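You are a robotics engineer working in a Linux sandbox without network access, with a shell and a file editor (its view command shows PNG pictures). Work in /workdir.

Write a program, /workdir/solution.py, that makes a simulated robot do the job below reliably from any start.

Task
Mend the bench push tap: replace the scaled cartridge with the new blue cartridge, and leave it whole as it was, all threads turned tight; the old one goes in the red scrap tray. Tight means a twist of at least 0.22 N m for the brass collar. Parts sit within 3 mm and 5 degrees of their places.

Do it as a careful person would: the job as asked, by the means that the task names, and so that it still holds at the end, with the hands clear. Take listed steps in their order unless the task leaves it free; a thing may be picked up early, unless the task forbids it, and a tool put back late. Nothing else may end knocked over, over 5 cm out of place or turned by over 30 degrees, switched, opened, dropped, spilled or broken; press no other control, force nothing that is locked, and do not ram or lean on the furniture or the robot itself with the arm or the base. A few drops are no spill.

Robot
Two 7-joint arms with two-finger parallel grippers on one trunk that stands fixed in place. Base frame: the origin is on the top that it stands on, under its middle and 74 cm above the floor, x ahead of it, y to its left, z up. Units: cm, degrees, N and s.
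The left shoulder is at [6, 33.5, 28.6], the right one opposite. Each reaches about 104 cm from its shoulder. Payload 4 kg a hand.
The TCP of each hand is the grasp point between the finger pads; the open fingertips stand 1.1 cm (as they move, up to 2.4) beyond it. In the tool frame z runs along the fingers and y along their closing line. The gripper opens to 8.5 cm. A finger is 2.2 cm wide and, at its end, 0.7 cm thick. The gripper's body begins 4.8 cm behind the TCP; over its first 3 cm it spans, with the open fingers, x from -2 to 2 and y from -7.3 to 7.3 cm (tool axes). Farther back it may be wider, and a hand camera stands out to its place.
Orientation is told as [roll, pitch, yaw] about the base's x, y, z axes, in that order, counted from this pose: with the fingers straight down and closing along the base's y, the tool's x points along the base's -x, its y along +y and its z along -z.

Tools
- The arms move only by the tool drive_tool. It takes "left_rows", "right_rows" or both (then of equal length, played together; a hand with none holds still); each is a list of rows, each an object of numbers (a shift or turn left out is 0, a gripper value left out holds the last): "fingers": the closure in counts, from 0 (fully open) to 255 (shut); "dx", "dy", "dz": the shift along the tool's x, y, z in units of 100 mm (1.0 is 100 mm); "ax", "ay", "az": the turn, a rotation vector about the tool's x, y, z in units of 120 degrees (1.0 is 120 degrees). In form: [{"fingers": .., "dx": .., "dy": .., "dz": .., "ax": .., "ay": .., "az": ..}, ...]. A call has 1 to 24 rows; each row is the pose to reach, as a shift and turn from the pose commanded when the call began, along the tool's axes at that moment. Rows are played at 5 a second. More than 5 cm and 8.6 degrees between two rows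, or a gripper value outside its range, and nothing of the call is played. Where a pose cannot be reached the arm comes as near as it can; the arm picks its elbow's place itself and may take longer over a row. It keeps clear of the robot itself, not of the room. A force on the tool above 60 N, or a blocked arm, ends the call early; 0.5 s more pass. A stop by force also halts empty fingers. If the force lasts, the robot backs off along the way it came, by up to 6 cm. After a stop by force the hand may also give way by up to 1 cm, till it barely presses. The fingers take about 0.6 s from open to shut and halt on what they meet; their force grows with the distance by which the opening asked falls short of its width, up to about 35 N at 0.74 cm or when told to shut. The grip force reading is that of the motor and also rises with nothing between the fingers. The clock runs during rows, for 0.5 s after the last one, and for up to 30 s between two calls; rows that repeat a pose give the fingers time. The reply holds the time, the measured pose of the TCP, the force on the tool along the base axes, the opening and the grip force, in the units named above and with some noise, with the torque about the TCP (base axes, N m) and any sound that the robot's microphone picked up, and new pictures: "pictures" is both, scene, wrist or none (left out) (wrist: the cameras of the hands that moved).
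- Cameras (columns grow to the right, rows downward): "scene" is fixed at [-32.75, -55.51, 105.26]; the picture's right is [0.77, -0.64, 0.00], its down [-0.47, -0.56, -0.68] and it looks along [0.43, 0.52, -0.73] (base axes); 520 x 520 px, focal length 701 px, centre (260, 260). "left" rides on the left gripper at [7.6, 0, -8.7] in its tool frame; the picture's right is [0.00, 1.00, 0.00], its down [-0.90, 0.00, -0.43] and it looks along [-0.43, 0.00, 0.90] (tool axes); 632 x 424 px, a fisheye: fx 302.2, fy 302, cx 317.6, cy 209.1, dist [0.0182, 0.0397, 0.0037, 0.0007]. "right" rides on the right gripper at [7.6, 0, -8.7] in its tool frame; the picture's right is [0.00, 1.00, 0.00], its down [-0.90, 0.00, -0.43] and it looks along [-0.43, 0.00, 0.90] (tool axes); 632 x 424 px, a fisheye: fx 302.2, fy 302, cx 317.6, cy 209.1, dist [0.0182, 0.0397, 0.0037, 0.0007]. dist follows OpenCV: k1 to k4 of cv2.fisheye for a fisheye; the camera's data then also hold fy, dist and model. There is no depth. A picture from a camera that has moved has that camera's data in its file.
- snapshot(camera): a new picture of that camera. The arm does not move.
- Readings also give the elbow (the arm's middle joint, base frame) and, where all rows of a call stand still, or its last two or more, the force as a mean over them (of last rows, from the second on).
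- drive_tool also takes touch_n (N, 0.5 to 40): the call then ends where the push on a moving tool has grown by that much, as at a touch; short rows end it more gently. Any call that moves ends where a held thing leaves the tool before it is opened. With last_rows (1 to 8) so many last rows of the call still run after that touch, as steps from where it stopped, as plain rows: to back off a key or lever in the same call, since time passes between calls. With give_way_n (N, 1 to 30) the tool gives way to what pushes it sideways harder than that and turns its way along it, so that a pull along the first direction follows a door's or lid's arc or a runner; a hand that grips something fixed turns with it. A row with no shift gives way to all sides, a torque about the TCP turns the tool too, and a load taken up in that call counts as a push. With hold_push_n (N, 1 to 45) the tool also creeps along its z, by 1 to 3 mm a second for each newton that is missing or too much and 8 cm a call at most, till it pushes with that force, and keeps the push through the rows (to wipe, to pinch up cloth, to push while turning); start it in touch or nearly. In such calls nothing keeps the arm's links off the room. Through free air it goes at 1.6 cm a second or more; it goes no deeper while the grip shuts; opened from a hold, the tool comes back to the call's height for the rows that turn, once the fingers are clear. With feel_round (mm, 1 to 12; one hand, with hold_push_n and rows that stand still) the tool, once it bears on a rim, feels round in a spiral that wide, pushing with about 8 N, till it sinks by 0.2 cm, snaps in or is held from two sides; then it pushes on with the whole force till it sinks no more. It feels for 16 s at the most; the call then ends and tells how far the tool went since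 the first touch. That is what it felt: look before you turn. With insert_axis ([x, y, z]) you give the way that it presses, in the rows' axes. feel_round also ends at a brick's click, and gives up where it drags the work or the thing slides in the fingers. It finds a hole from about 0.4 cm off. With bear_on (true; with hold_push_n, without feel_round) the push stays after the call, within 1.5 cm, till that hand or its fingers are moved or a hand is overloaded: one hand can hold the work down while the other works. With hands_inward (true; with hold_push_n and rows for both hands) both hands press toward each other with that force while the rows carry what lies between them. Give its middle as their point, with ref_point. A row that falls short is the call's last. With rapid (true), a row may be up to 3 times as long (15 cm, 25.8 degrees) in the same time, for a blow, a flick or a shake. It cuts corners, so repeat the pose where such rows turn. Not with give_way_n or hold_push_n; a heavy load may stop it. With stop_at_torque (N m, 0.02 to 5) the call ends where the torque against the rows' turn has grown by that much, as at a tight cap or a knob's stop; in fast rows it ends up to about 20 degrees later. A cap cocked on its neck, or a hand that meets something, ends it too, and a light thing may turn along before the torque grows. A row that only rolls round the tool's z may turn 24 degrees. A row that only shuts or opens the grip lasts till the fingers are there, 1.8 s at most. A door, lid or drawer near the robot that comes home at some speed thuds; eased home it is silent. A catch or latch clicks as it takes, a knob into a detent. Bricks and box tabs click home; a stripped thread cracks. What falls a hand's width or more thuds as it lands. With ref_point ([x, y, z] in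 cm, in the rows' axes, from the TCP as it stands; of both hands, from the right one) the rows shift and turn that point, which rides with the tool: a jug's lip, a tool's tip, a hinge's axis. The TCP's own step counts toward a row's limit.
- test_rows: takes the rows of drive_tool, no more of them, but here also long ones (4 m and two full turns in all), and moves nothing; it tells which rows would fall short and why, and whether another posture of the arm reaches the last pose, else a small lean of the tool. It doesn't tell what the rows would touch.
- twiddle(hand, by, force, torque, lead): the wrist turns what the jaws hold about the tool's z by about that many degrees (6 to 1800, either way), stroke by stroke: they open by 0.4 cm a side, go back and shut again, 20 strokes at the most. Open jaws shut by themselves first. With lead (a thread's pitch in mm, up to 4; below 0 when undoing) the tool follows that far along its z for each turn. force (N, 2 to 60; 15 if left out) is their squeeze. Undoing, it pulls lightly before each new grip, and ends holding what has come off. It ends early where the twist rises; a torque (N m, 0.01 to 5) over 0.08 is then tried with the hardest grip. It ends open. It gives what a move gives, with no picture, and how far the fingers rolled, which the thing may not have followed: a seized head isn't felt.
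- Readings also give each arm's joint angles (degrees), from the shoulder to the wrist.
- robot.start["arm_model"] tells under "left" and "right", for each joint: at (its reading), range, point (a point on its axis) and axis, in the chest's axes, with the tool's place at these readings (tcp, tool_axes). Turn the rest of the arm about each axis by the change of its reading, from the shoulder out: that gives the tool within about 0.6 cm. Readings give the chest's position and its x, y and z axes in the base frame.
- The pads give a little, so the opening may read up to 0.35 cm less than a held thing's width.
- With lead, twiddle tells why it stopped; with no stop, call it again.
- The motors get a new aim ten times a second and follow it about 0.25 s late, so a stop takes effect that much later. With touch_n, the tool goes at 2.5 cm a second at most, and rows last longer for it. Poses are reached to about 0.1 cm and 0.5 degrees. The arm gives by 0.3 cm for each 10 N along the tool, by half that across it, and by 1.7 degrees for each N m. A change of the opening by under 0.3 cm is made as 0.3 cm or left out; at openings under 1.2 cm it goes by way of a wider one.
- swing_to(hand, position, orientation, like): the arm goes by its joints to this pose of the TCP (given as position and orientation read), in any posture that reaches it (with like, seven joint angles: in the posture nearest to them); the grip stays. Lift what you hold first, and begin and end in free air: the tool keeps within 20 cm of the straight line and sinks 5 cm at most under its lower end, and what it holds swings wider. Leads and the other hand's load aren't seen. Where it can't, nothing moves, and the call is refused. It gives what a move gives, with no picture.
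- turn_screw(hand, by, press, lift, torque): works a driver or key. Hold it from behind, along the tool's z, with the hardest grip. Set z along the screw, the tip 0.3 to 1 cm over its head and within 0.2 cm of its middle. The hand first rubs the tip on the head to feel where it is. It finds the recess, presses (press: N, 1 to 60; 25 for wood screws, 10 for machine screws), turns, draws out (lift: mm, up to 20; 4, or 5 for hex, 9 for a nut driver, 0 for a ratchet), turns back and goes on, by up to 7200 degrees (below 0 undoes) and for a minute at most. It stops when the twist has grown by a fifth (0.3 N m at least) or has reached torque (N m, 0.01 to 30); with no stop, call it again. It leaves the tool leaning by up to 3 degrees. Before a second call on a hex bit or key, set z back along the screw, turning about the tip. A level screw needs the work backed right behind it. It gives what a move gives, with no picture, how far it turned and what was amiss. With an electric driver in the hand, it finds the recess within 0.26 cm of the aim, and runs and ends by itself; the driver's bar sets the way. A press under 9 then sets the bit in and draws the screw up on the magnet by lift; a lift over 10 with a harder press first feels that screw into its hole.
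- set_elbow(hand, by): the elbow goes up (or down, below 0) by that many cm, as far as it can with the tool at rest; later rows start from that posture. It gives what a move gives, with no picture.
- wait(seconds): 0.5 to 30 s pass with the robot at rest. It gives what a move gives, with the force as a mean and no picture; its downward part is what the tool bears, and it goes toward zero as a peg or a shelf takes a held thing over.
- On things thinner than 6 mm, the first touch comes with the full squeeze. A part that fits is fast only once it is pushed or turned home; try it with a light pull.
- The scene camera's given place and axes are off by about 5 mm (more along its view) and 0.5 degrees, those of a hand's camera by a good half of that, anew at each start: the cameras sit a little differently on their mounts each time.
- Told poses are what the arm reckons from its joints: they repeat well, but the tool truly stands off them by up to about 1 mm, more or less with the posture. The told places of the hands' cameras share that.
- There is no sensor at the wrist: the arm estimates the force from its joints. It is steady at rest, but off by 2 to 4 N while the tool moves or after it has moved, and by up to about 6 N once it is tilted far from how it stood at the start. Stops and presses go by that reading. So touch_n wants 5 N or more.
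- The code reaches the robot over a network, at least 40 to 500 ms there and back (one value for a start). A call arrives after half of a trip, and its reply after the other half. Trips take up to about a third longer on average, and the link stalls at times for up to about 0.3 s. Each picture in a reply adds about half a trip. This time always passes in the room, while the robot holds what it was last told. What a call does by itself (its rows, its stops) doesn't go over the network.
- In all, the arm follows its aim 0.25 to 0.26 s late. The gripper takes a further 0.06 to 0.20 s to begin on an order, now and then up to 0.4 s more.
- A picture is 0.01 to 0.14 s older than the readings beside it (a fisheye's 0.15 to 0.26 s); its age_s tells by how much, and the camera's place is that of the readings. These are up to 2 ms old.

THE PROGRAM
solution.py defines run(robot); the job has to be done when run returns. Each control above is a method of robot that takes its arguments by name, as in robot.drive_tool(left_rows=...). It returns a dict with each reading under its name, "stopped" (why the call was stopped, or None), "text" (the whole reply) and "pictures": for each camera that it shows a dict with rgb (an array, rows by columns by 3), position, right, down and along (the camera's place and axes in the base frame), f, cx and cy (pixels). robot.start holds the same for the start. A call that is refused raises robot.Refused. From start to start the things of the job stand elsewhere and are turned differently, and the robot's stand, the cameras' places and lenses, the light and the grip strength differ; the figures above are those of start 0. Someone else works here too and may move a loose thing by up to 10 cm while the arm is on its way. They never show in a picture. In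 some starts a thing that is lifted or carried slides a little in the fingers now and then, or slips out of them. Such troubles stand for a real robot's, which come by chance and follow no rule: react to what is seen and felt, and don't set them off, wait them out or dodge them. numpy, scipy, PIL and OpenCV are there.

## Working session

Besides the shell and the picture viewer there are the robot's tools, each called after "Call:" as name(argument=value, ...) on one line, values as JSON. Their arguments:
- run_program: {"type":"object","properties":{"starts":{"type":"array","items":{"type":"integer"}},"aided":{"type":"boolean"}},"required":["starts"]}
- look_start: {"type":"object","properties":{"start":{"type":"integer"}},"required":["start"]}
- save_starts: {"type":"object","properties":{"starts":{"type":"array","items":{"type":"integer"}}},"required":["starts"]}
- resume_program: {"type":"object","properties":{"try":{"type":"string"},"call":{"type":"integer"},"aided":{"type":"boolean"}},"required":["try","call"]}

Start 0 reads:
clock: 0.0
left_position: [42.21, 18.17, 33.21]
left_orientation: [0.0, 0.0, 0.0]
left_wrist_force: [0.0, 0.0, 0.0]
left_ft_torque: [0.0, 0.0, 0.0]
left_width: 8.51
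left_grip_force: 0.1
left_joint angles: [-5.3, 14.3, -35.4, 88.3, 8.3, 80.2, 149.3]
left_elbow: [15.9, 34.6, 69.49]
right_position: [43.69, -14.24, 32.23]
right_orientation: [0.0, 0.0, 0.1]
right_wrist_force: [0.0, 0.0, 0.0]
right_ft_torque: [0.0, 0.0, 0.0]
right_width: 8.51
right_grip_force: 0.1
right_joint angles: [0.2, 19.2, -36.7, 84.6, 11.5, 80.0, 142.7]
right_elbow: [19.48, -33.6, 68.5]
chest position: [-0.01, 0.0, 28.59]
chest axes: [[1.0, 0.0004, 0.0], [-0.0004, 1.0, 0.0], [0.0, 0.0, 1.0]]
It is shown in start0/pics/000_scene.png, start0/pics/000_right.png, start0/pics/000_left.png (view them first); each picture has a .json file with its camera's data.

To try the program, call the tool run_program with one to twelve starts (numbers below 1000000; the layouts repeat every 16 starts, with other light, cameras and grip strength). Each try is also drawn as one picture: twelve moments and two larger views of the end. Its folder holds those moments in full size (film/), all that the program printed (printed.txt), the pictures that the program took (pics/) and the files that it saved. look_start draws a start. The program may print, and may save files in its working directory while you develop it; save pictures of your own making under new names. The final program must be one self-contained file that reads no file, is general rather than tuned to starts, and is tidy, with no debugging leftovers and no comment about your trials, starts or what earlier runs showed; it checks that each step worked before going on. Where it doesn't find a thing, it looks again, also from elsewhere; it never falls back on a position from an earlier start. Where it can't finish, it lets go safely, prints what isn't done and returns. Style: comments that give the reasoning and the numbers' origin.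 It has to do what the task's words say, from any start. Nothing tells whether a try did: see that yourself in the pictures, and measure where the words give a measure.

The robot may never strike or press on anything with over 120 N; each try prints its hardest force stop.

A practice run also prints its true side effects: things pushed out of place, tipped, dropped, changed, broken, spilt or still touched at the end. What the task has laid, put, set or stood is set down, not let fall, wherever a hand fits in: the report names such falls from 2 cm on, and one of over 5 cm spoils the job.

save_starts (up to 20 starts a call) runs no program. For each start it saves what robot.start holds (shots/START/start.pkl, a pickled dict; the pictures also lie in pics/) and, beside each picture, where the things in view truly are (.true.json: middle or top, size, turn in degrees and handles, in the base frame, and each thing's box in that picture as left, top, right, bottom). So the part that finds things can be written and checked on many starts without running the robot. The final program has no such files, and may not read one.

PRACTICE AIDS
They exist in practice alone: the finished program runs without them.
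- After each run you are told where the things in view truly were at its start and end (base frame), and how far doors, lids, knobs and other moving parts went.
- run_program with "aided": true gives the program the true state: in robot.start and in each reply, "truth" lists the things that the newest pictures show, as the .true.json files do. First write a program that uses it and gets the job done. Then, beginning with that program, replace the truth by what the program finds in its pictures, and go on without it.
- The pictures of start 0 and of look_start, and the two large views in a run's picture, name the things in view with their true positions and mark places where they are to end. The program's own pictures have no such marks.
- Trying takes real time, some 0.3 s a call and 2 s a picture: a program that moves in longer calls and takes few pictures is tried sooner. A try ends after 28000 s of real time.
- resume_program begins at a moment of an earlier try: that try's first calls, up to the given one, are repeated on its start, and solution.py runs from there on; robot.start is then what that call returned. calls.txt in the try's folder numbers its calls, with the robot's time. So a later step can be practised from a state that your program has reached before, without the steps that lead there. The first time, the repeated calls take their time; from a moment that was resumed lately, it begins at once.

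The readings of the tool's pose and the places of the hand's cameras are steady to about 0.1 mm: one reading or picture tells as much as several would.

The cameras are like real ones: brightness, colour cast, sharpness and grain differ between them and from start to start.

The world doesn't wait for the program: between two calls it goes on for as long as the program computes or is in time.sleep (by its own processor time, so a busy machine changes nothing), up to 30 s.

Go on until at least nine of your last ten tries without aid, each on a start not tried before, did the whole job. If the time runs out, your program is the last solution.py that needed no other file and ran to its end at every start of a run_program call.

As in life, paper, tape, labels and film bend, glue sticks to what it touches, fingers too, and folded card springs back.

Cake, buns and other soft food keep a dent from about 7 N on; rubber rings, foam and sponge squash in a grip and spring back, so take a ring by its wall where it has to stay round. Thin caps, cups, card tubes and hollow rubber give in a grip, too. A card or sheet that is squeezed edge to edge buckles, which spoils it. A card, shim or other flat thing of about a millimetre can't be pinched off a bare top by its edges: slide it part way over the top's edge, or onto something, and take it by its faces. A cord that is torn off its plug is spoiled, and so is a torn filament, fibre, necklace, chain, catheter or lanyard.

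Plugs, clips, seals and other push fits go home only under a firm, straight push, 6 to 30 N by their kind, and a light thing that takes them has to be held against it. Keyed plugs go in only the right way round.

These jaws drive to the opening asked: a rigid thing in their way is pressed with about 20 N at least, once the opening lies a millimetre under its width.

```bash
cd /workdir; ls -laR . | head -50; cat start0/pics/*.json; nproc; python3 -V
```

```text
.:
total 16
drwxr-xr-x  4 agent agent 4096 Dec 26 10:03 .
drwxr-xr-x 22 root  root  4096 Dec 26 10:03 ..
drwxr-xr-x  2 agent agent 4096 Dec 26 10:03 pics
drwxr-xr-x  3 agent agent 4096 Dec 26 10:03 start0

./pics:
total 8
drwxr-xr-x 2 agent agent 4096 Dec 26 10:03 .
drwxr-xr-x 4 agent agent 4096 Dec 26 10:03 ..

./start0:
total 12
drwxr-xr-x 3 agent agent 4096 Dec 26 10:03 .
drwxr-xr-x 4 agent agent 4096 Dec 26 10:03 ..
drwxr-xr-x 2 agent agent 4096 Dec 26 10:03 pics

./start0/pics:
total 1080
drwxr-xr-x 2 agent agent   4096 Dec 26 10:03 .
drwxr-xr-x 3 agent agent   4096 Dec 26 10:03 ..
-rw-r--r-- 1 agent agent    266 Jan  1  1970 000_left.json
-rw-r--r-- 1 agent agent 348892 Jan  1  1970 000_left.png
-rw-r--r-- 1 agent agent    269 Jan  1  1970 000_right.json
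-rw-r--r-- 1 agent agent 312836 Jan  1  1970 000_right.png
-rw-r--r-- 1 agent agent    195 Jan  1  1970 000_scene.json
-rw-r--r-- 1 agent agent 414027 Jan  1  1970 000_scene.png
{"position": [34.59, 18.25, 41.87], "right": [-0.0014, 1.0, -0.0008], "down": [0.9026, 0.0017, 0.4306], "along": [0.4306, -0.0, -0.9026], "f": 302.2, "cx": 317.6, "cy": 209.1, "fy": 302.0, "dist": [0.0182, 0.0397, 0.0037, 0.0007], "model": "fisheye", "age_s": 0.224}{"position": [35.96, -14.27, 40.99], "right": [-0.0024, 1.0, -0.0002], "down": [0.9023, 0.0023, 0.4311], "along": [0.4311, 0.0008, -0.9023], "f": 302.2, "cx": 317.6, "cy": 209.1, "fy": 302.0, "dist": [0.0182, 0.0397, 0.0037, 0.0007], "model": "fisheye", "age_s": 0.246}{"position": [-32.75, -55.51, 105.26], "right": [0.7677, -0.6408, 0.0], "down": [-0.4706, -0.5639, -0.6786], "along": [0.4349, 0.521, -0.7345], "f": 701.1, "cx": 260.0, "cy": 260.0, "age_s": 0.1}2
Python 3.13.15
```

View /workdir/start0/pics/000_scene.png

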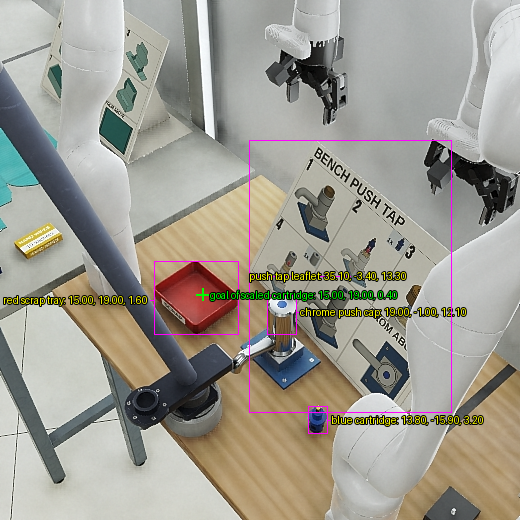

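View /workdir/start0/pics/000_right.png

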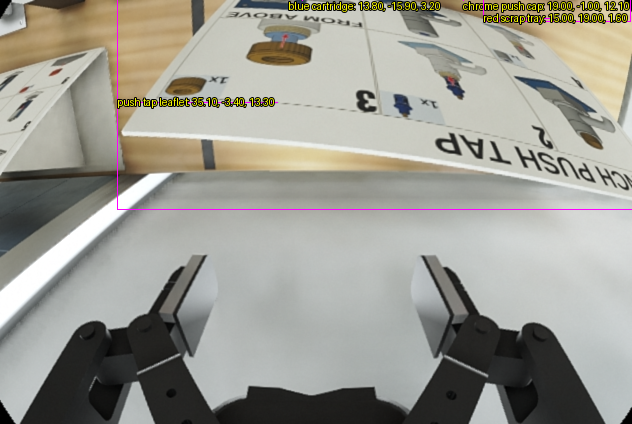

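View /workdir/start0/pics/000_left.png

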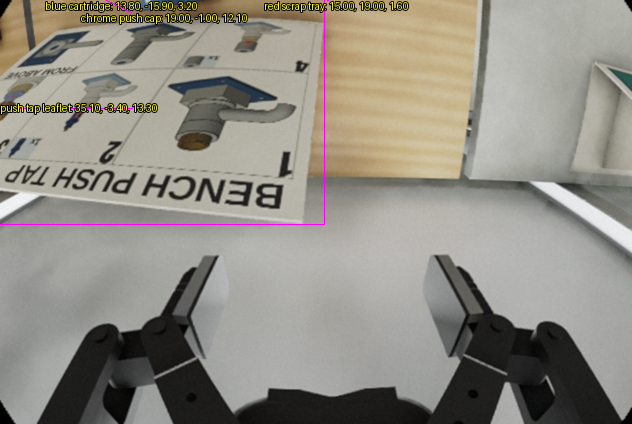

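Call:
save_starts(starts=[0,1,2,3,4,5,6,7,8,9,10,11,12,13,14,15])

```text
shots/0: start.pkl, pics/000_scene.true.json, pics/000_right.true.json, pics/000_left.true.json
shots/1: start.pkl, pics/000_scene.true.json, pics/000_right.true.json, pics/000_left.true.json
shots/2: start.pkl, pics/000_scene.true.json, pics/000_right.true.json, pics/000_left.true.json
shots/3: start.pkl, pics/000_scene.true.json, pics/000_right.true.json, pics/000_left.true.json
shots/4: start.pkl, pics/000_scene.true.json, pics/000_right.true.json, pics/000_left.true.json
shots/5: start.pkl, pics/000_scene.true.json, pics/000_right.true.json, pics/000_left.true.json
shots/6: start.pkl, pics/000_scene.true.json, pics/000_right.true.json, pics/000_left.true.json
shots/7: start.pkl, pics/000_scene.true.json, pics/000_right.true.json, pics/000_left.true.json
shots/8: start.pkl, pics/000_scene.true.json, pics/000_right.true.json, pics/000_left.true.json
shots/9: start.pkl, pics/000_scene.true.json, pics/000_right.true.json, pics/000_left.true.json
shots/10: start.pkl, pics/000_scene.true.json, pics/000_right.true.json, pics/000_left.true.json
shots/11: start.pkl, pics/000_scene.true.json, pics/000_right.true.json, pics/000_left.true.json
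shots/12: start.pkl, pics/000_scene.true.json, pics/000_right.true.json, pics/000_left.true.json
shots/13: start.pkl, pics/000_scene.true.json, pics/000_right.true.json, pics/000_left.true.json
shots/14: start.pkl, pics/000_scene.true.json, pics/000_right.true.json, pics/000_left.true.json
shots/15: start.pkl, pics/000_scene.true.json, pics/000_right.true.json, pics/000_left.true.json
```

Call:
look_start(start=1)

```text
clock: 0.0
left_position: [36.45, 9.29, 39.84]
left_orientation: [0.0, 0.0, 0.0]
left_wrist_force: [0.0, 0.0, 0.0]
left_ft_torque: [0.0, 0.0, 0.0]
left_width: 8.51
left_grip_force: 0.1
left_joint angles: [37.3, 9.8, -0.6, 78.8, 0.1, 91.4, 142.2]
left_elbow: [12.0, 29.1, 70.01]
right_position: [39.54, -23.54, 37.2]
right_orientation: [0.0, -0.1, 0.0]
right_wrist_force: [0.0, 0.0, 0.0]
right_ft_torque: [0.0, 0.0, 0.0]
right_width: 8.51
right_grip_force: 0.0
right_joint angles: [-44.5, 26.0, -91.0, 88.0, 26.1, 92.1, 134.5]
right_elbow: [17.89, -46.4, 66.7]
chest position: [0.0, 0.02, 28.6]
chest axes: [[1.0, 0.0, 0.0], [0.0, 1.0, 0.0], [0.0, 0.0, 1.0]]
pictures: runs/002_start1/pics/000_scene.png, runs/002_start1/pics/000_right.png, runs/002_start1/pics/000_left.png
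```

```bash
cd /workdir; cat shots/0/pics/000_scene.true.json; echo; python3 -c "
import pickle,json
d=pickle.load(open('shots/0/start.pkl','rb'))
for k,v in d.items():
    if k=='pictures':
        for c,p in v.items(): print(c,{a:(b if a!='rgb' else b.shape) for a,b in p.items()})
    else: print(k,repr(v))
for s in range(16):
    print(s)
    for t in json.load(open(f'shots/{s}/pics/000_scene.true.json')): print('   ',t)
"
python3 -c "
from PIL import Image
im=Image.new('RGB',(2080,2080))
for s in range(16):
    im.paste(Image.open(f'shots/{s}/pics/000_scene.png'),((s%4)*520,(s//4)*520))
im.save('pics/all.png')
"
```

```text
{"time_s": 0.0, "things": [{"name": "blue cartridge", "centre": [13.8, -15.9, 3.2], "size": [3.1, 3.1, 6.3], "yaw": -1.0, "tilt": 0, "foot_top_z": [0.0, 6.3], "box": [308, 406, 327, 433]}, {"name": "chrome push cap", "centre": [19.0, -1.0, 12.1], "size": [4.8, 4.8, 5.1], "yaw": -90.0, "tilt": 0, "foot_top_z": [9.5, 14.6], "box": [267, 295, 296, 334]}, {"name": "scrap", "top": [15.0, 19.0, 0.4], "size": [12.4, 10.4], "yaw": -87.0}, {"name": "push tap leaflet", "centre": [35.1, -3.4, 13.3], "size": [42.0, 19.3, 26.5], "yaw": -96.0, "tilt": 0, "foot_top_z": [0.0, 26.5], "box": [249, 140, 451, 412]}, {"name": "red scrap tray", "centre": [15.0, 19.0, 1.6], "size": [13.0, 11.0, 3.2], "yaw": -87.0, "tilt": 0, "foot_top_z": [0.0, 3.2], "box": [154, 261, 238, 334]}]}
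stopped None
text 'clock: 0.0\nleft_position: [42.21, 18.17, 33.21]\nleft_orientation: [0.0, 0.0, 0.0]\nleft_wrist_force: [0.0, 0.0, 0.0]\nleft_ft_torque: [0.0, 0.0, 0.0]\nleft_width: 8.51\nleft_grip_force: 0.1\nleft_joint angles: [-5.3, 14.3, -35.4, 88.3, 8.3, 80.2, 149.3]\nleft_elbow: [15.9, 34.6, 69.49]\nright_position: [43.69, -14.24, 32.23]\nright_orientation: [0.0, 0.0, 0.1]\nright_wrist_force: [0.0, 0.0, 0.0]\nright_ft_torque: [0.0, 0.0, 0.0]\nright_width: 8.51\nright_grip_force: 0.1\nright_joint angles: [0.2, 19.2, -36.7, 84.6, 11.5, 80.0, 142.7]\nright_elbow: [19.48, -33.6, 68.5]\nchest position: [-0.01, 0.0, 28.59]\nchest axes: [[1.0, 0.0004, 0.0], [-0.0004, 1.0, 0.0], [0.0, 0.0, 1.0]]'
clock 0.0
left_position [42.21, 18.17, 33.21]
left_orientation [0.0, 0.0, 0.0]
left_wrist_force [0.0, 0.0, 0.0]
left_ft_torque [0.0, 0.0, 0.0]
left_width 8.51
left_grip_force 0.1
left_joint angles [-5.3, 14.3, -35.4, 88.3, 8.3, 80.2, 149.3]
left_elbow [15.9, 34.6, 69.49]
right_position [43.69, -14.24, 32.23]
right_orientation [0.0, 0.0, 0.1]
right_wrist_force [0.0, 0.0, 0.0]
right_ft_torque [0.0, 0.0, 0.0]
right_width 8.51
right_grip_force 0.1
right_joint angles [0.2, 19.2, -36.7, 84.6, 11.5, 80.0, 142.7]
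right_elbow [19.48, -33.6, 68.5]
chest position [-0.01, 0.0, 28.59]
chest axes [[1.0, 0.0004, 0.0], [-0.0004, 1.0, 0.0], [0.0, 0.0, 1.0]]
scene {'position': array([-32.75, -55.51, 105.26]), 'right': array([ 0.7677, -0.6408,  0.    ]), 'down': array([-0.4706, -0.5639, -0.6786]), 'along': array([ 0.4349,  0.521 , -0.7345]), 'f': 701.1, 'cx': 260.0, 'cy': 260.0, 'age_s': 0.1, 'rgb': (520, 520, 3)}
right {'position': array([ 35.96, -14.27,  40.99]), 'right': array([-2.4e-03,  1.0e+00, -2.0e-04]), 'down': array([0.9023, 0.0023, 0.4311]), 'along': array([ 4.311e-01,  8.000e-04, -9.023e-01]), 'f': 302.2, 'cx': 317.6, 'cy': 209.1, 'fy': 302.0, 'dist': array([0.0182, 0.0397, 0.0037, 0.0007]), 'model': 'fisheye', 'age_s': 0.246, 'rgb': (424, 632, 3)}
left {'position': array([34.59, 18.25, 41.87]), 'right': array([-1.4e-03,  1.0e+00, -8.0e-04]), 'down': array([0.9026, 0.0017, 0.4306]), 'along': array([ 0.4306, -0.    , -0.9026]), 'f': 302.2, 'cx': 317.6, 'cy': 209.1, 'fy': 302.0, 'dist': array([0.0182, 0.0397, 0.0037, 0.0007]), 'model': 'fisheye', 'age_s': 0.224, 'rgb': (424, 632, 3)}
arm_model {'left': {'at': [-5.26, 14.26, -35.41, 88.25, 8.34, 80.15, 149.25], 'range': [[-175.0, 175.0], [-126.0, 126.0], [-175.0, 175.0], [2.0, 145.0], [-175.0, 175.0], [-117.0, 117.0], [-175.0, 175.0]], 'point': [[6.0, 33.0, -12.83], [5.95, 33.54, 0.0], [11.05, 34.64, 20.39], [15.9, 34.57, 40.87], [33.24, 23.52, 37.4], [42.21, 18.17, 35.59], [42.2, 18.16, 18.84]], 'axis': [[0.0, 0.0, -1.0], [-0.0917, 0.9958, 0.0], [0.2453, 0.0226, 0.9692], [0.4845, 0.8631, -0.1427], [0.8468, -0.5036, -0.1711], [0.5112, 0.8595, 0.0002], [0.0001, 0.0002, -1.0]], 'slides': [False, False, False, False, False, False, False], 'tcp': [42.2, 18.16, 4.64], 'tool_axes': [[-1.0, 0.0, -0.0001], [0.0, 1.0, 0.0002], [0.0001, 0.0002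, -1.0]]}, 'right': {'at': [0.18, 19.16, -36.73, 84.56, 11.48, 80.03, 142.69], 'range': [[-175.0, 175.0], [-126.0, 126.0], [-175.0, 175.0], [2.0, 145.0], [-175.0, 175.0], [-117.0, 117.0], [-175.0, 175.0]], 'point': [[6.0, -33.0, -12.83], [6.0, -33.54, 0.0], [12.91, -34.15, 19.88], [19.45, -33.62, 39.87], [35.41, -20.65, 36.41], [43.69, -14.3, 34.58], [43.69, -14.28, 17.83]], 'axis': [[0.0, 0.0, 1.0], [-0.0032, 1.0, 0.0], [-0.3282, -0.001, -0.9446], [-0.5674, 0.7997, 0.1963], [-0.7829, -0.5978, 0.1724], [-0.6069, 0.7948, 0.0003], [-0.0004, -0.0007, 1.0]], 'slides': [False, False, False, False, False, False, False], 'tcp': [43.69, -14.27, 3.63], 'tool_axes': [[-1.0, -0.0008, -0.0004], [-0.0008, 1.0, 0.0007], [0.0004, 0.0007, -1.0]]}}
0
    time_s
    things
1
    time_s
    things
2
    time_s
    things
3
    time_s
    things
4
    time_s
    things
5
    time_s
    things
6
    time_s
    things
7
    time_s
    things
8
    time_s
    things
9
    time_s
    things
10
    time_s
    things
11
    time_s
    things
12
    time_s
    things
13
    time_s
    things
14
    time_s
    things
15
    time_s
    things
```

View /workdir/pics/all.png

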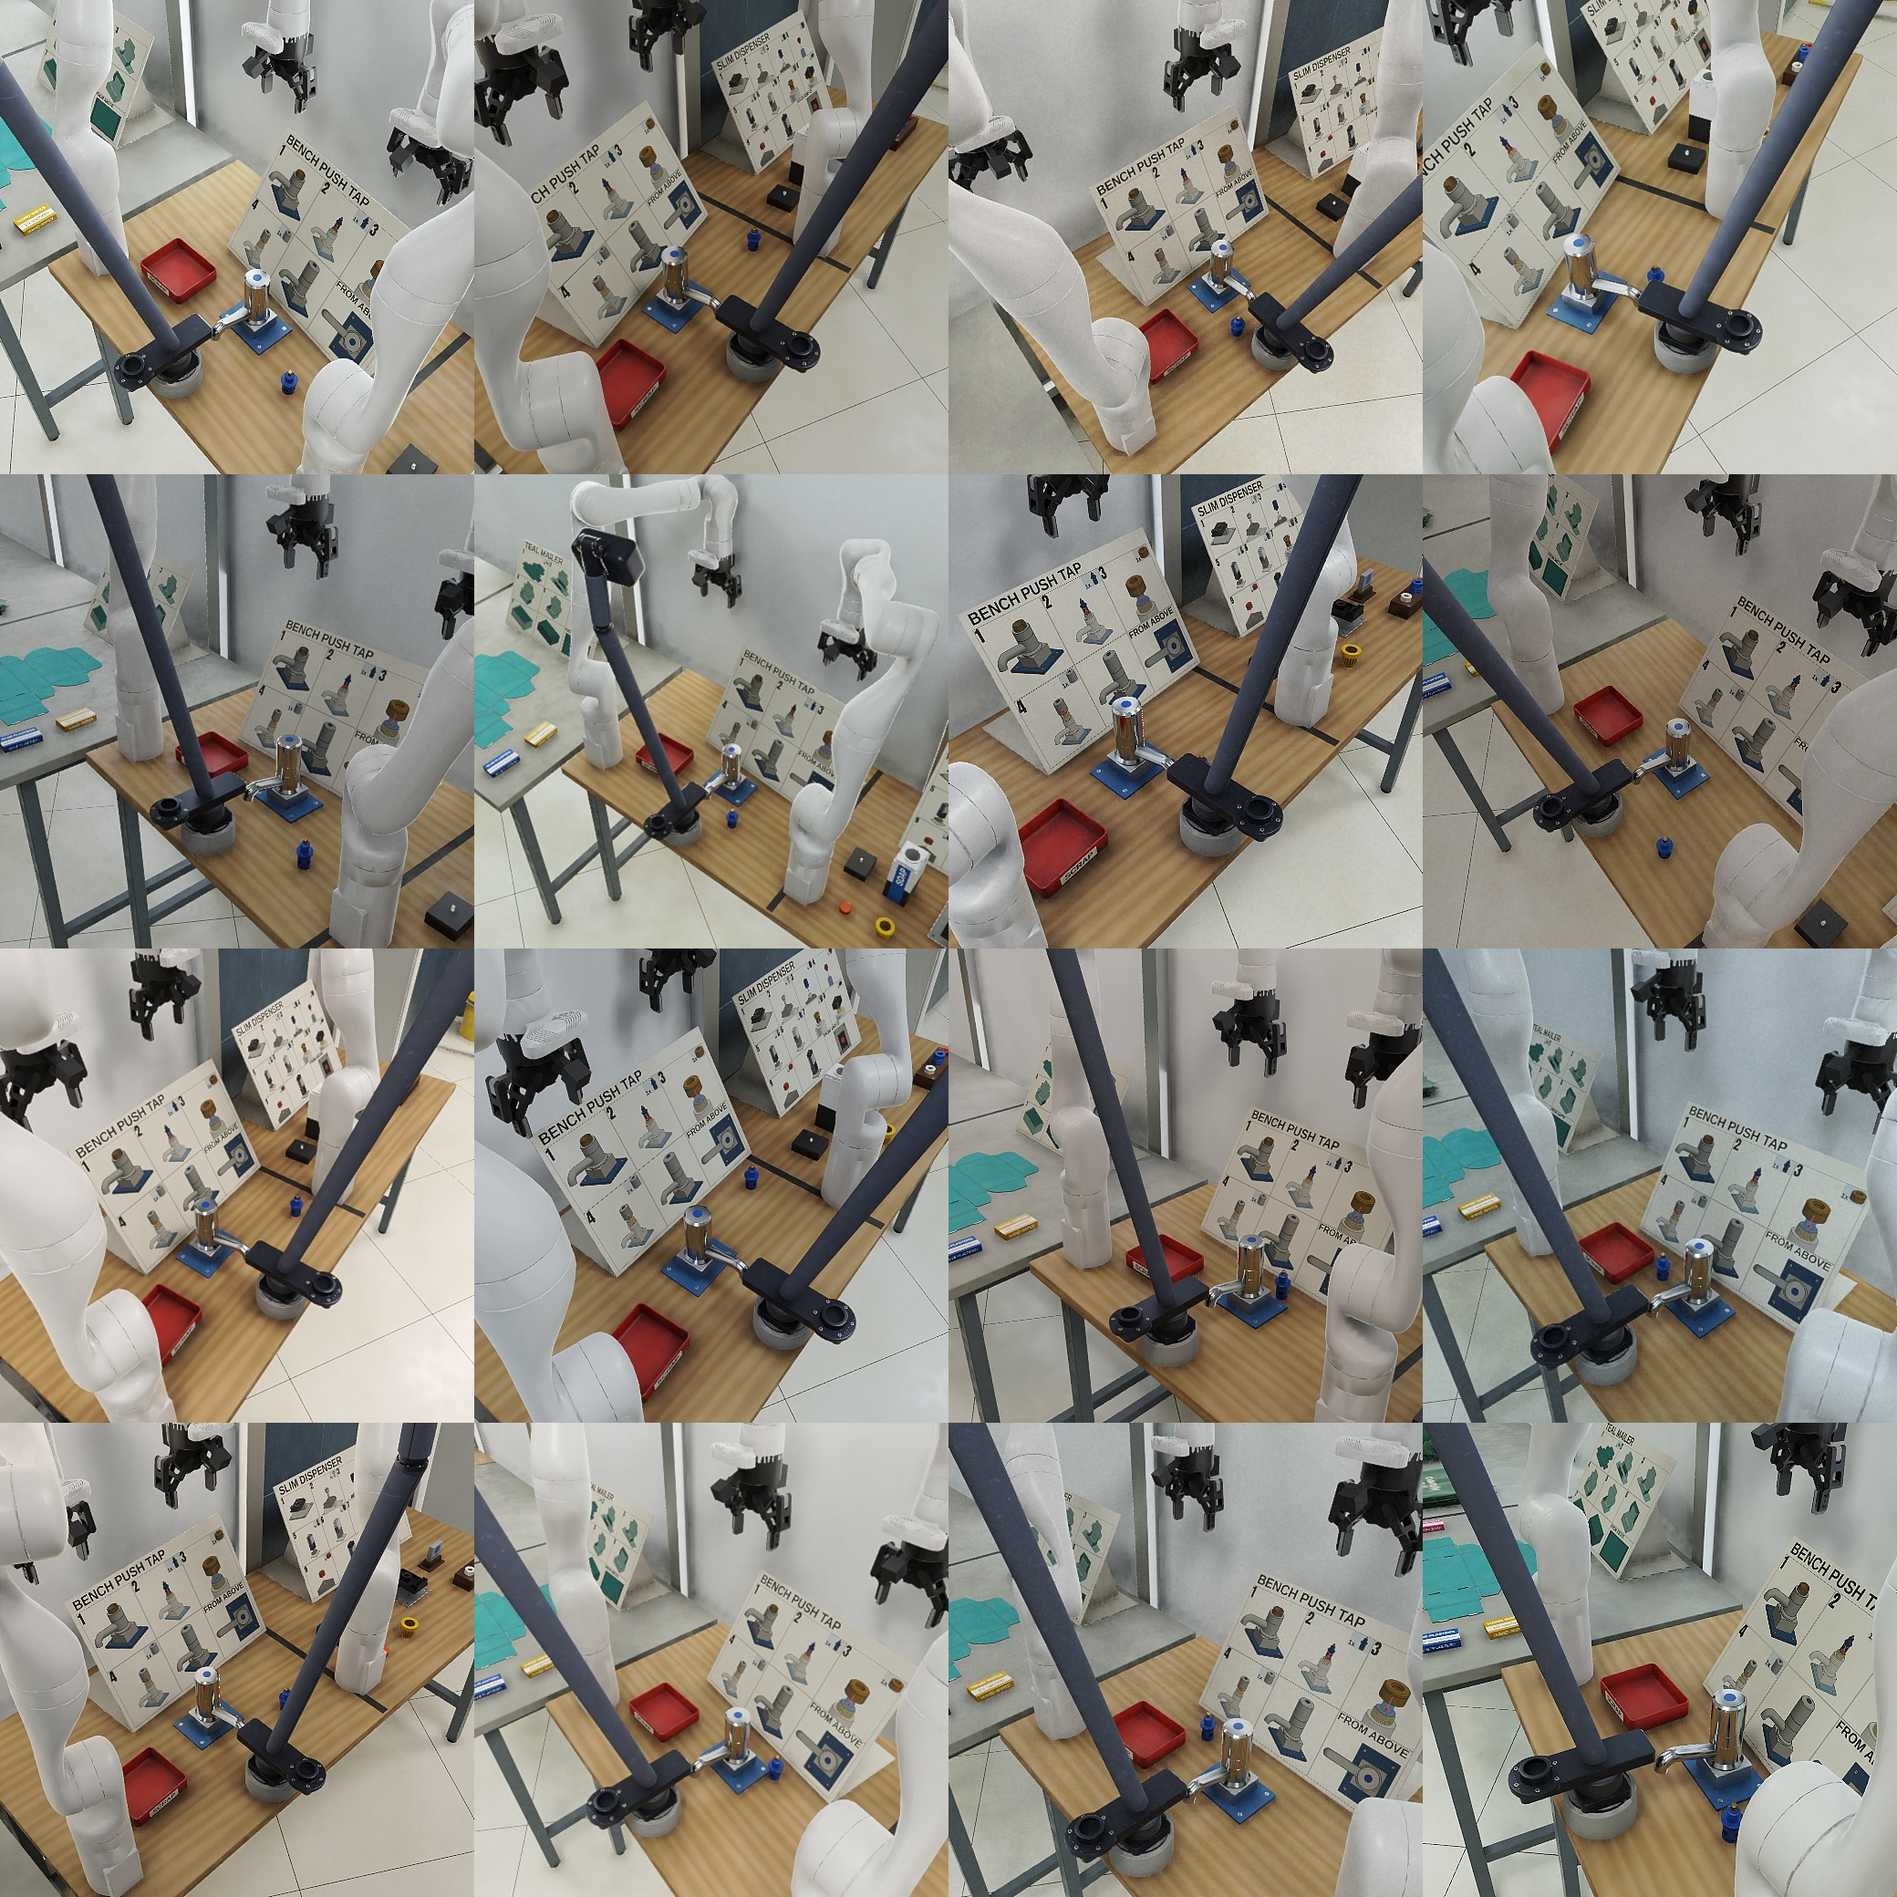

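```bash
cd /workdir; python3 -c "
import pickle,json
for s in range(16):
    d=pickle.load(open(f'shots/{s}/start.pkl','rb'))
    print(s, d['left_position'],d['right_position'],d['chest position'],d['chest axes'][0], d['pictures']['scene']['position'],d['pictures']['scene']['f'], d['pictures']['left']['f'],d['pictures']['left']['dist'])
    seen={}
    for c in ['scene','left','right']:
      for t in json.load(open(f'shots/{s}/pics/000_{c}.true.json'))['things']: seen[t['name']]=t
    for n,t in seen.items(): 
        if n!='scrap': print('    ',n,t.get('centre'),t['size'],t['yaw'])
"
python3 -c "
from PIL import Image
im=Image.open('shots/6/pics/000_scene.png').crop((0,50,300,370)).resize((1200,1280),Image.LANCZOS).save('pics/z.png')
"
```

```text
0 [42.21, 18.17, 33.21] [43.69, -14.24, 32.23] [-0.01, 0.0, 28.59] [1.0, 0.0004, 0.0] [-32.75 -55.51 105.26] 701.1 302.2 [0.0182 0.0397 0.0037 0.0007]
     blue cartridge [13.8, -15.9, 3.2] [3.1, 3.1, 6.3] -1.0
     chrome push cap [19.0, -1.0, 12.1] [4.8, 4.8, 5.1] -90.0
     push tap leaflet [35.1, -3.4, 13.3] [42.0, 19.3, 26.5] -96.0
     red scrap tray [15.0, 19.0, 1.6] [13.0, 11.0, 3.2] -87.0
1 [36.45, 9.29, 39.84] [39.54, -23.54, 37.2] [0.0, 0.02, 28.6] [1.0, 0.0, 0.0] [-23.14  43.24  78.91] 540.7 302.2 [0.0182 0.0397 0.0037 0.0007]
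     blue cartridge [15.6, -22.9, 3.2] [3.1, 3.1, 6.3] 138.0
     chrome push cap [19.0, -1.0, 12.1] [4.8, 4.8, 5.1] -90.0
     push tap leaflet [36.4, -3.0, 13.3] [42.0, 19.3, 26.5] -82.0
     dispenser tank body [18.5, -51.0, 7.6] [5.6, 6.6, 15.2] -90.0
     tank hood [18.5, -40.5, 1.7] [5.6, 6.6, 3.4] -86.0
2 [44.32, 31.45, 32.68] [36.69, -8.32, 38.19] [-0.01, 0.01, 28.56] [1.0, 0.0004, 0.0] [-23.42  43.09  89.26] 511.0 302.2 [0.0182 0.0397 0.0037 0.0007]
     blue cartridge [7.8, 3.8, 3.2] [3.1, 3.1, 6.3] -44.0
     chrome push cap [19.0, -1.0, 12.1] [4.8, 4.8, 5.1] -90.0
     push tap leaflet [36.0, -4.8, 13.3] [42.0, 19.3, 26.5] -86.0
3 [32.11, 19.6, 38.54] [36.36, -9.62, 39.22] [0.0, -0.01, 28.58] [1.0, 0.0, 0.0] [-17.93  44.77  80.81] 631.1 302.2 [0.0182 0.0397 0.0037 0.0007]
     blue cartridge [9.4, -8.1, 3.2] [3.1, 3.1, 6.3] -117.0
     chrome push cap [19.0, -1.0, 12.1] [4.8, 4.8, 5.1] -90.0
     push tap leaflet [37.5, -10.5, 13.3] [42.0, 19.3, 26.5] -85.0
     red scrap tray [15.0, 19.0, 1.6] [13.0, 11.0, 3.2] -87.0
4 [35.07, 13.4, 41.09] [40.43, -21.95, 36.24] [-0.0, 0.0, 28.59] [1.0, 0.0, 0.0] [-54.33 -76.43  82.36] 714.3 302.2 [0.0182 0.0397 0.0037 0.0007]
     blue cartridge [8.7, -16.7, 3.2] [3.1, 3.1, 6.3] -111.0
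     chrome push cap [19.0, -1.0, 12.1] [4.8, 4.8, 5.1] -90.0
     push tap leaflet [36.5, 2.7, 13.3] [42.0, 19.3, 26.5] -85.0
     tank hood [18.5, -40.5, 1.7] [5.6, 6.6, 3.4] -86.0
5 [47.57, 26.24, 33.51] [42.92, -16.52, 33.64] [-0.01, -0.01, 28.57] [1.0, 0.0, 0.0] [-71.57 -67.78 136.01] 714.3 302.2 [0.0182 0.0397 0.0037 0.0007]
     blue cartridge [9.1, -9.0, 3.2] [3.1, 3.1, 6.3] -17.0
     chrome push cap [19.0, -1.0, 12.1] [4.8, 4.8, 5.1] -90.0
     push tap leaflet [35.0, -7.0, 13.3] [42.0, 19.3, 26.5] -96.0
6 [39.81, 23.04, 36.4] [43.82, -13.99, 33.29] [0.0, -0.01, 28.59] [1.0, 0.0004, 0.0] [-34.8   43.38  72.68] 627.5 302.2 [0.0182 0.0397 0.0037 0.0007]
     blue cartridge [7.9, -6.6, 3.2] [3.1, 3.1, 6.3] 40.0
     chrome push cap [19.0, -1.0, 12.1] [4.8, 4.8, 5.1] -90.0
     push tap leaflet [38.7, -10.5, 13.3] [42.0, 19.3, 26.5] -87.0
     red scrap tray [15.0, 19.0, 1.6] [13.0, 11.0, 3.2] -87.0
7 [43.03, 16.26, 36.64] [43.99, -13.28, 32.62] [0.0, -0.01, 28.57] [1.0, 0.0, 0.0] [-17.52 -42.41  83.72] 517.3 302.2 [0.0182 0.0397 0.0037 0.0007]
     blue cartridge [5.7, -14.3, 3.2] [3.1, 3.1, 6.3] -110.0
     chrome push cap [19.0, -1.0, 12.1] [4.8, 4.8, 5.1] -90.0
     push tap leaflet [39.7, -8.3, 13.3] [42.0, 19.3, 26.5] -90.0
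8 [34.33, 15.59, 39.64] [42.09, -18.58, 38.33] [0.01, -0.0, 28.58] [1.0, 0.0004, 0.0] [-23.1   46.19  81.12] 510.0 302.2 [0.0182 0.0397 0.0037 0.0007]
     blue cartridge [9.0, -21.2, 3.2] [3.1, 3.1, 6.3] 67.0
     chrome push cap [19.0, -1.0, 12.1] [4.8, 4.8, 5.1] -90.0
     push tap leaflet [34.7, -9.3, 13.3] [42.0, 19.3, 26.5] -91.0
     red scrap tray [15.0, 19.0, 1.6] [13.0, 11.0, 3.2] -87.0
9 [36.2, 10.09, 35.12] [46.41, -28.3, 33.13] [-0.01, -0.02, 28.59] [1.0, 0.0004, 0.0] [-18.84  42.58  83.95] 584.9 302.2 [0.0182 0.0397 0.0037 0.0007]
     blue cartridge [22.5, -22.9, 3.2] [3.1, 3.1, 6.3] 146.0
     chrome push cap [19.0, -1.0, 12.1] [4.8, 4.8, 5.1] -90.0
     push tap leaflet [38.0, -10.3, 13.3] [42.0, 19.3, 26.5] -91.0
     red scrap tray [15.0, 19.0, 1.6] [13.0, 11.0, 3.2] -87.0
     dispenser tank body [18.5, -51.0, 7.6] [5.6, 6.6, 15.2] -90.0
     tank hood [18.5, -40.5, 1.7] [5.6, 6.6, 3.4] -86.0
10 [34.53, 14.91, 39.99] [34.75, -14.36, 39.35] [-0.01, -0.01, 28.59] [1.0, 0.0, 0.0] [-55.49 -66.94  78.63] 714.3 302.2 [0.0182 0.0397 0.0037 0.0007]
     blue cartridge [25.4, -3.8, 3.2] [3.1, 3.1, 6.3] 9.0
     chrome push cap [19.0, -1.0, 12.1] [4.8, 4.8, 5.1] -90.0
     push tap leaflet [39.1, 3.3, 13.3] [42.0, 19.3, 26.5] -92.0
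     red scrap tray [15.0, 19.0, 1.6] [13.0, 11.0, 3.2] -87.0
11 [37.04, 27.25, 39.07] [45.19, -8.52, 33.08] [0.0, 0.01, 28.58] [1.0, 0.0, 0.0] [-22.98 -42.56  66.02] 508.0 302.2 [0.0182 0.0397 0.0037 0.0007]
     blue cartridge [18.9, 8.4, 3.2] [3.1, 3.1, 6.3] 79.0
     chrome push cap [19.0, -1.0, 12.1] [4.8, 4.8, 5.1] -90.0
     push tap leaflet [35.7, 3.3, 13.3] [42.0, 19.3, 26.5] -85.0
     red scrap tray [15.0, 19.0, 1.6] [13.0, 11.0, 3.2] -87.0
12 [33.62, 16.86, 41.97] [35.32, -13.06, 41.94] [-0.02, 0.01, 28.58] [1.0, 0.0, 0.0] [-47.46  54.96 104.68] 714.3 302.2 [0.0182 0.0397 0.0037 0.0007]
     blue cartridge [10.6, -15.3, 3.2] [3.1, 3.1, 6.3] -170.0
     chrome push cap [19.0, -1.0, 12.1] [4.8, 4.8, 5.1] -90.0
     push tap leaflet [38.5, -8.1, 13.3] [42.0, 19.3, 26.5] -86.0
13 [34.82, 14.15, 39.65] [44.01, -13.45, 34.07] [0.01, -0.02, 28.57] [1.0, 0.0004, 0.0] [-19.62 -41.36  74.41] 476.6 302.2 [0.0182 0.0397 0.0037 0.0007]
     blue cartridge [23.2, -8.2, 3.2] [3.1, 3.1, 6.3] -98.0
     chrome push cap [19.0, -1.0, 12.1] [4.8, 4.8, 5.1] -90.0
     push tap leaflet [37.8, 0.8, 13.3] [42.0, 19.3, 26.5] -94.0
     red scrap tray [15.0, 19.0, 1.6] [13.0, 11.0, 3.2] -87.0
14 [41.49, 35.2, 32.96] [36.88, -7.48, 40.02] [-0.01, 0.01, 28.58] [1.0, 0.0004, 0.0] [-27.94 -41.58  69.06] 568.7 302.2 [0.0182 0.0397 0.0037 0.0007]
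     blue cartridge [24.6, 11.3, 3.2] [3.1, 3.1, 6.3] -124.0
     chrome push cap [19.0, -1.0, 12.1] [4.8, 4.8, 5.1] -90.0
     push tap leaflet [39.6, -1.1, 13.3] [42.0, 19.3, 26.5] -90.0
     red scrap tray [15.0, 19.0, 1.6] [13.0, 11.0, 3.2] -87.0
15 [42.08, 18.73, 32.77] [44.12, -12.82, 33.97] [-0.0, -0.0, 28.58] [1.0, 0.0004, 0.0] [-16.52 -53.35  64.42] 645.7 302.2 [0.0182 0.0397 0.0037 0.0007]
     blue cartridge [14.1, -11.4, 3.2] [3.1, 3.1, 6.3] 79.0
     chrome push cap [19.0, -1.0, 12.1] [4.8, 4.8, 5.1] -90.0
     push tap leaflet [35.0, -2.3, 13.3] [42.0, 19.3, 26.5] -93.0
     red scrap tray [15.0, 19.0, 1.6] [13.0, 11.0, 3.2] -87.0
```

View /workdir/pics/z.png

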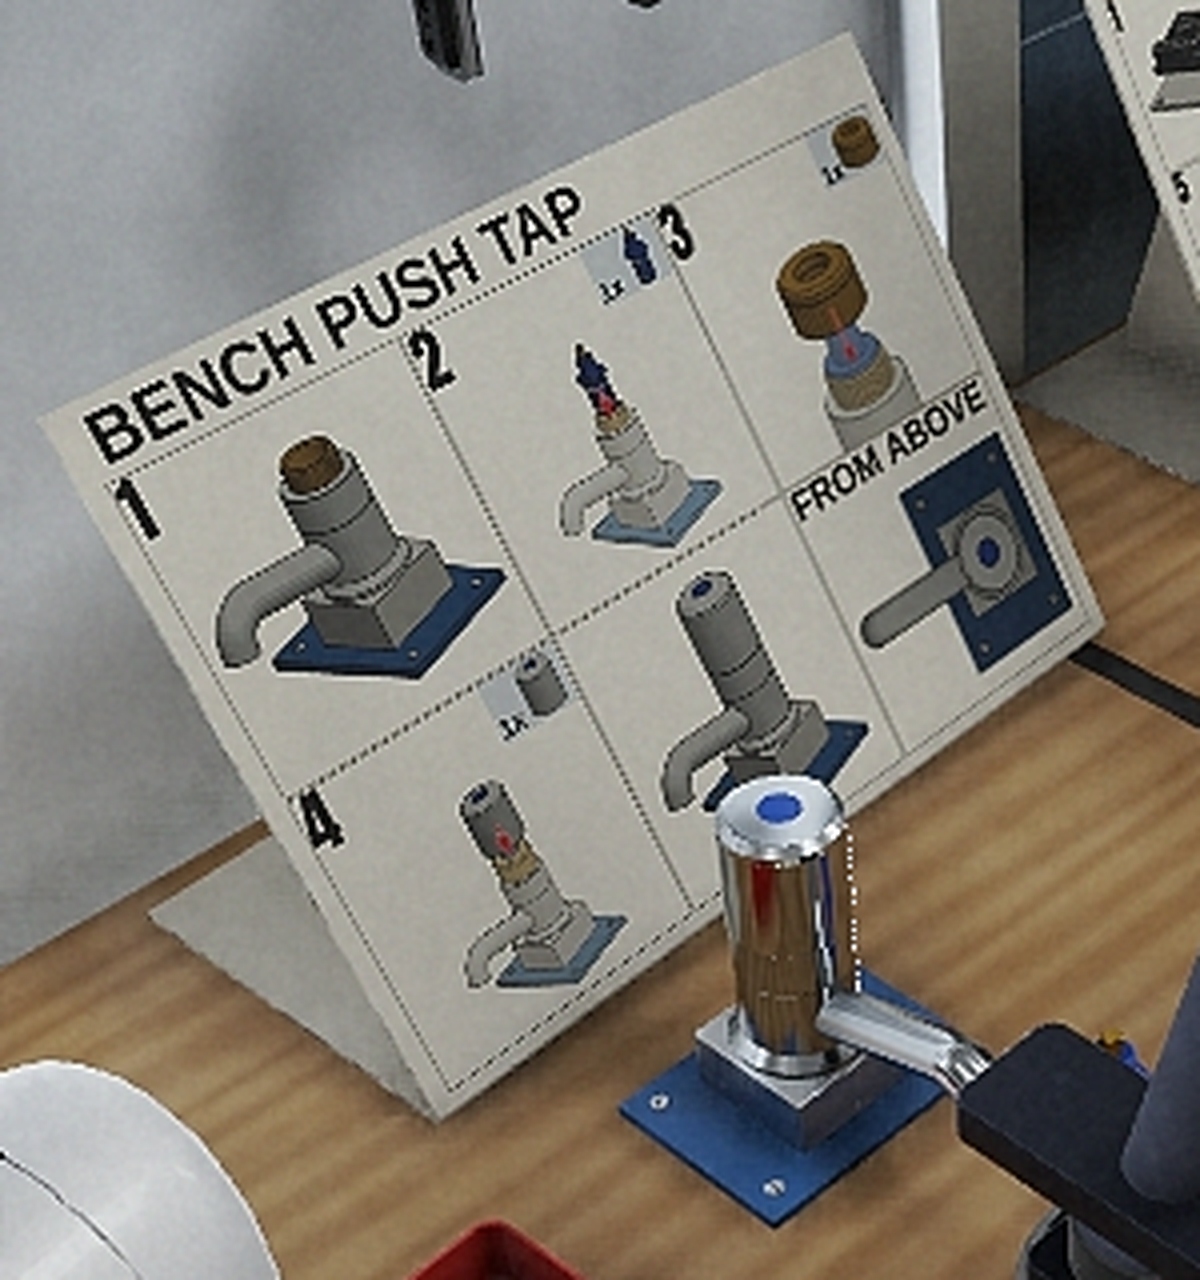

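```bash
mkdir -p /workdir/dev; cd /workdir; cat > dev/base.py <<'EOF'
import numpy as np, cv2, pickle
from scipy.spatial.transform import Rotation as Rot
R0 = np.diag([-1.0, 1.0, -1.0])
def rot_of(rpy): return Rot.from_euler('xyz', rpy, degrees=True).as_matrix() @ R0
def rpy_of(R): return Rot.from_matrix(R @ R0.T).as_euler('xyz', degrees=True)
def down(yaw): return rot_of([0, 0, yaw])
class Arm:
    def __init__(s, robot, hand):
        s.robot, s.hand = robot, hand
        s.take(robot.start)
    def take(s, r):
        s.r = r
        s.p = np.array(r[s.hand + '_position'], float); s.R = rot_of(r[s.hand + '_orientation'])
        s.w = r[s.hand + '_width']; s.F = np.array(r[s.hand + '_wrist_force'])
        return r
    def show(s, tag):
        r, h = s.r, s.hand
        extra = [l for l in r['text'].split('\n') if not l.startswith(('left_', 'right_', 'chest', 'clock', 'truth', 'pictures'))]
        print(tag, 't', r['clock'], r[h + '_position'], r[h + '_orientation'], 'F', r[h + '_wrist_force'], 'T', r[h + '_ft_torque'], 'w', r[h + '_width'], 'g', r[h + '_grip_force'], r['stopped'], extra)
    def rows(s, p, R, step=3.0, astep=8.0, fingers=None):
        d = s.R.T @ (np.array(p, float) - s.p); a = Rot.from_matrix(s.R.T @ R).as_rotvec(degrees=True)
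        n = int(max(1, np.ceil(np.linalg.norm(d) / step), np.ceil(np.linalg.norm(a) / astep)))
        return n, d, a
    def move(s, p, R=None, step=3.0, astep=8.0, fingers=None, hold=0, **kw):
        R = s.R if R is None else R
        while True:
            n, d, a = s.rows(p, R, step, astep)
            m = min(n, 24 - hold)
            rows = [row(d * k / n, a * k / n, fingers) for k in range(1, m + 1)]
            rows += [rows[-1]] * hold
            r = s.drive(rows, **kw)
            if m == n or r['stopped']: return r
    def drive(s, rows, **kw):
        return s.take(s.robot.drive_tool(**{s.hand + '_rows': rows}, **kw))
    def grip(s, counts, **kw): return s.drive([{'fingers': counts}], **kw)
    def snap(s, name=None):
        r = s.robot.snapshot(camera=s.hand)
        pic = r['pictures'][s.hand]
        if name:
            pickle.dump(dict(pic=pic, p=s.p, R=s.R, truth=r.get('truth')), open(name + '.pkl', 'wb'))
        return pic
def row(d=(0, 0, 0), a=(0, 0, 0), fingers=None):
    r = dict(dx=d[0] / 10, dy=d[1] / 10, dz=d[2] / 10, ax=a[0] / 120, ay=a[1] / 120, az=a[2] / 120)
    r = {k: float(v) for k, v in r.items()}
    if fingers is not None: r['fingers'] = float(fingers)
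    return r
EOF
cat > dev/e1.py <<'EOF'
def run(robot):
    a = Arm(robot, 'right')
    a.move([30, -3, 34], rot_of([0, -20, 0])); a.show('leaf'); a.snap('leaf')
    a.move([22, -3, 24], rot_of([0, -20, 0])); a.show('leaf'); a.snap('leaf2')
    a.move([19, -1, 24], down(0)); a.show('over'); print(a.r['text']); a.snap('over')
    a.move([19, -1, 17.5], down(0)); a.show('over'); a.snap('over2')
    a.move([19, -1, 24], down(0))
    a.move([13.8, -15.9, 24], down(0))
    a.move([13.8, -15.9, 10], down(0)); a.show('cart'); a.snap('c1')
    a.move([13.8, -15.9, 4], down(0)); a.show('cart'); a.snap('c2')
    a.move([13.8, -15.9, 4], down(45)); a.show('cart'); a.snap('c3')
    a.move([13.8, -15.9, 4], down(90)); a.show('cart'); a.snap('c4'); print(a.r['text'])
    a.move([13.8, -15.9, 24], down(90))
EOF
cat dev/base.py dev/e1.py > solution.py
```

```text
(no output)
```

Call:
run_program(starts=[0], aided=true)

```text
start 0: the program ran to its end; ended at 19 s after 19 calls; force stops 0; side effects: none; picture: runs/003_start0/film.png
truly, at the start (base frame, cm): blue cartridge middle [13.8, -15.9, 3.2], turned -1.0 degrees; chrome push cap middle [19.0, -1.0, 12.1], turned -90.0 degrees; scrap top [15.0, 19.0, 0.4], turned -87.0 degrees; push tap leaflet middle [35.1, -3.4, 13.3], turned -96.0 degrees; red scrap tray middle [15.0, 19.0, 1.6], turned -87.0 degrees
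truly, at the end (base frame, cm): blue cartridge middle [13.8, -15.9, 3.2], turned -1.0 degrees; chrome push cap middle [19.0, -1.0, 12.1], turned -90.0 degrees; scrap top [15.0, 19.0, 0.4], turned -87.0 degrees; push tap leaflet middle [35.1, -3.4, 13.3], turned -96.0 degrees; tank hood middle [18.5, -40.5, 1.7], turned -86.0 degrees; orange lock knob middle [6.5, -43.5, 0.7], turned 90.0 degrees; dispenser tank body middle [18.5, -51.0, 7.6], turned -90.0 degrees; red scrap tray middle [15.0, 19.0, 1.6], turned -87.0 degrees
st position: [-0.01, 0.0, 28.59]
chest axes: [[1.0, 0.0, 0.0], [0.0, 1.0, 0.0], [0.0, 0.0, 1.0]]
over t 6.5 [19.01, -0.99, 17.47] [-0.2, 0.1, 0.0] F [-0.8, 1.1, 1.1] T [-0.47, -0.2, 0.03] w 8.51 g 0.0 None ["right joints allow a turn about the tool's z of: [340.0, -140.0]"]
cart t 12.1 [13.8, -15.93, 11.65] [-0.3, 0.1, 0.0] F [-1.5, 0.1, 2.8] T [-0.15, -0.33, -0.14] w 8.51 g 0.0 None ['right hand out of reach, approached as far as the arm can: row 5 (row 5: joint 4 at its end (1 is at the shoulder); short by 1.7 cm and 0.0 degrees)', "right joints allow a turn about the tool's z of: [270.0, -160.0]"]
cart t 13.1 [13.88, -15.87, 11.58] [-0.3, 0.1, -0.1] F [-0.8, 0.2, 3.6] T [-0.13, -0.23, -0.13] w 8.51 g 0.2 None ['right hand out of reach, approached as far as the arm can: row 1 (row 1: joint 4 at its end (1 is at the shoulder); short by 2.5 cm and 0.0 degrees)', "right joints allow a turn about the tool's z of: [270.0, -160.0]"]
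cart t 14.9 [13.93, -15.71, 11.08] [-0.5, 0.0, 3.6] F [-1.6, -0.1, 2.1] T [-0.2, -0.51, -0.19] w 8.51 g 0.0 None ['right hand out of reach, approached as far as the arm can: row 1 (row 1: joint 4 at its end (1 is at the shoulder); short by 0.8 cm and 4.0 degrees)', "right joints allow a turn about the tool's z of: [270.0, -150.0]"]
cart t 16.1 [13.95, -15.51, 10.52] [-0.7, 0.5, 11.5] F [-0.8, 0.6, 2.9] T [-0.18, -0.2, -0.09] w 8.51 g 0.1 None ['right hand out of reach, approached as far as the arm can: row 2 (row 2: joint 4 at its end (1 is at the shoulder); short by 0.8 cm and 8.0 degrees)', "right joints allow a turn about the tool's z of: [270.0, -140.0]"]
clock: 16.1
left_position: [42.21, 18.17, 33.21]
left_orientation: [0.0, 0.0, 0.0]
left_wrist_force: [-0.1, -0.2, 0.2]
left_ft_torque: [0.02, 0.02, 0.01]
left_width: 8.51
left_grip_force: 0.0
left_joint angles: [-5.3, 14.2, -35.4, 88.3, 8.3, 80.1, 149.3]
left_elbow: [15.9, 34.6, 69.49]
right_position: [13.95, -15.51, 10.52]
right_orientation: [-0.7, 0.5, 11.5]
right_wrist_force: [-0.8, 0.6, 2.9]
right_ft_torque: [-0.18, -0.2, -0.09]
right_width: 8.51
right_grip_force: 0.1
right_joint angles: [6.2, 38.5, -86.5, 144.9, 54.9, 48.8, 56.0]
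right_elbow: [31.7, -31.4, 61.92]
right hand out of reach, approached as far as the arm can: row 2 (row 2: joint 4 at its end (1 is at the shoulder); short by 0.8 cm and 8.0 degrees)
right joints allow a turn about the tool's z of: [270.0, -140.0]
chest position: [-0.01, 0.0, 28.59]
chest axes: [[1.0, 0.0, 0.0], [0.0, 1.0, 0.0], [0.0, 0.0, 1.0]]
```

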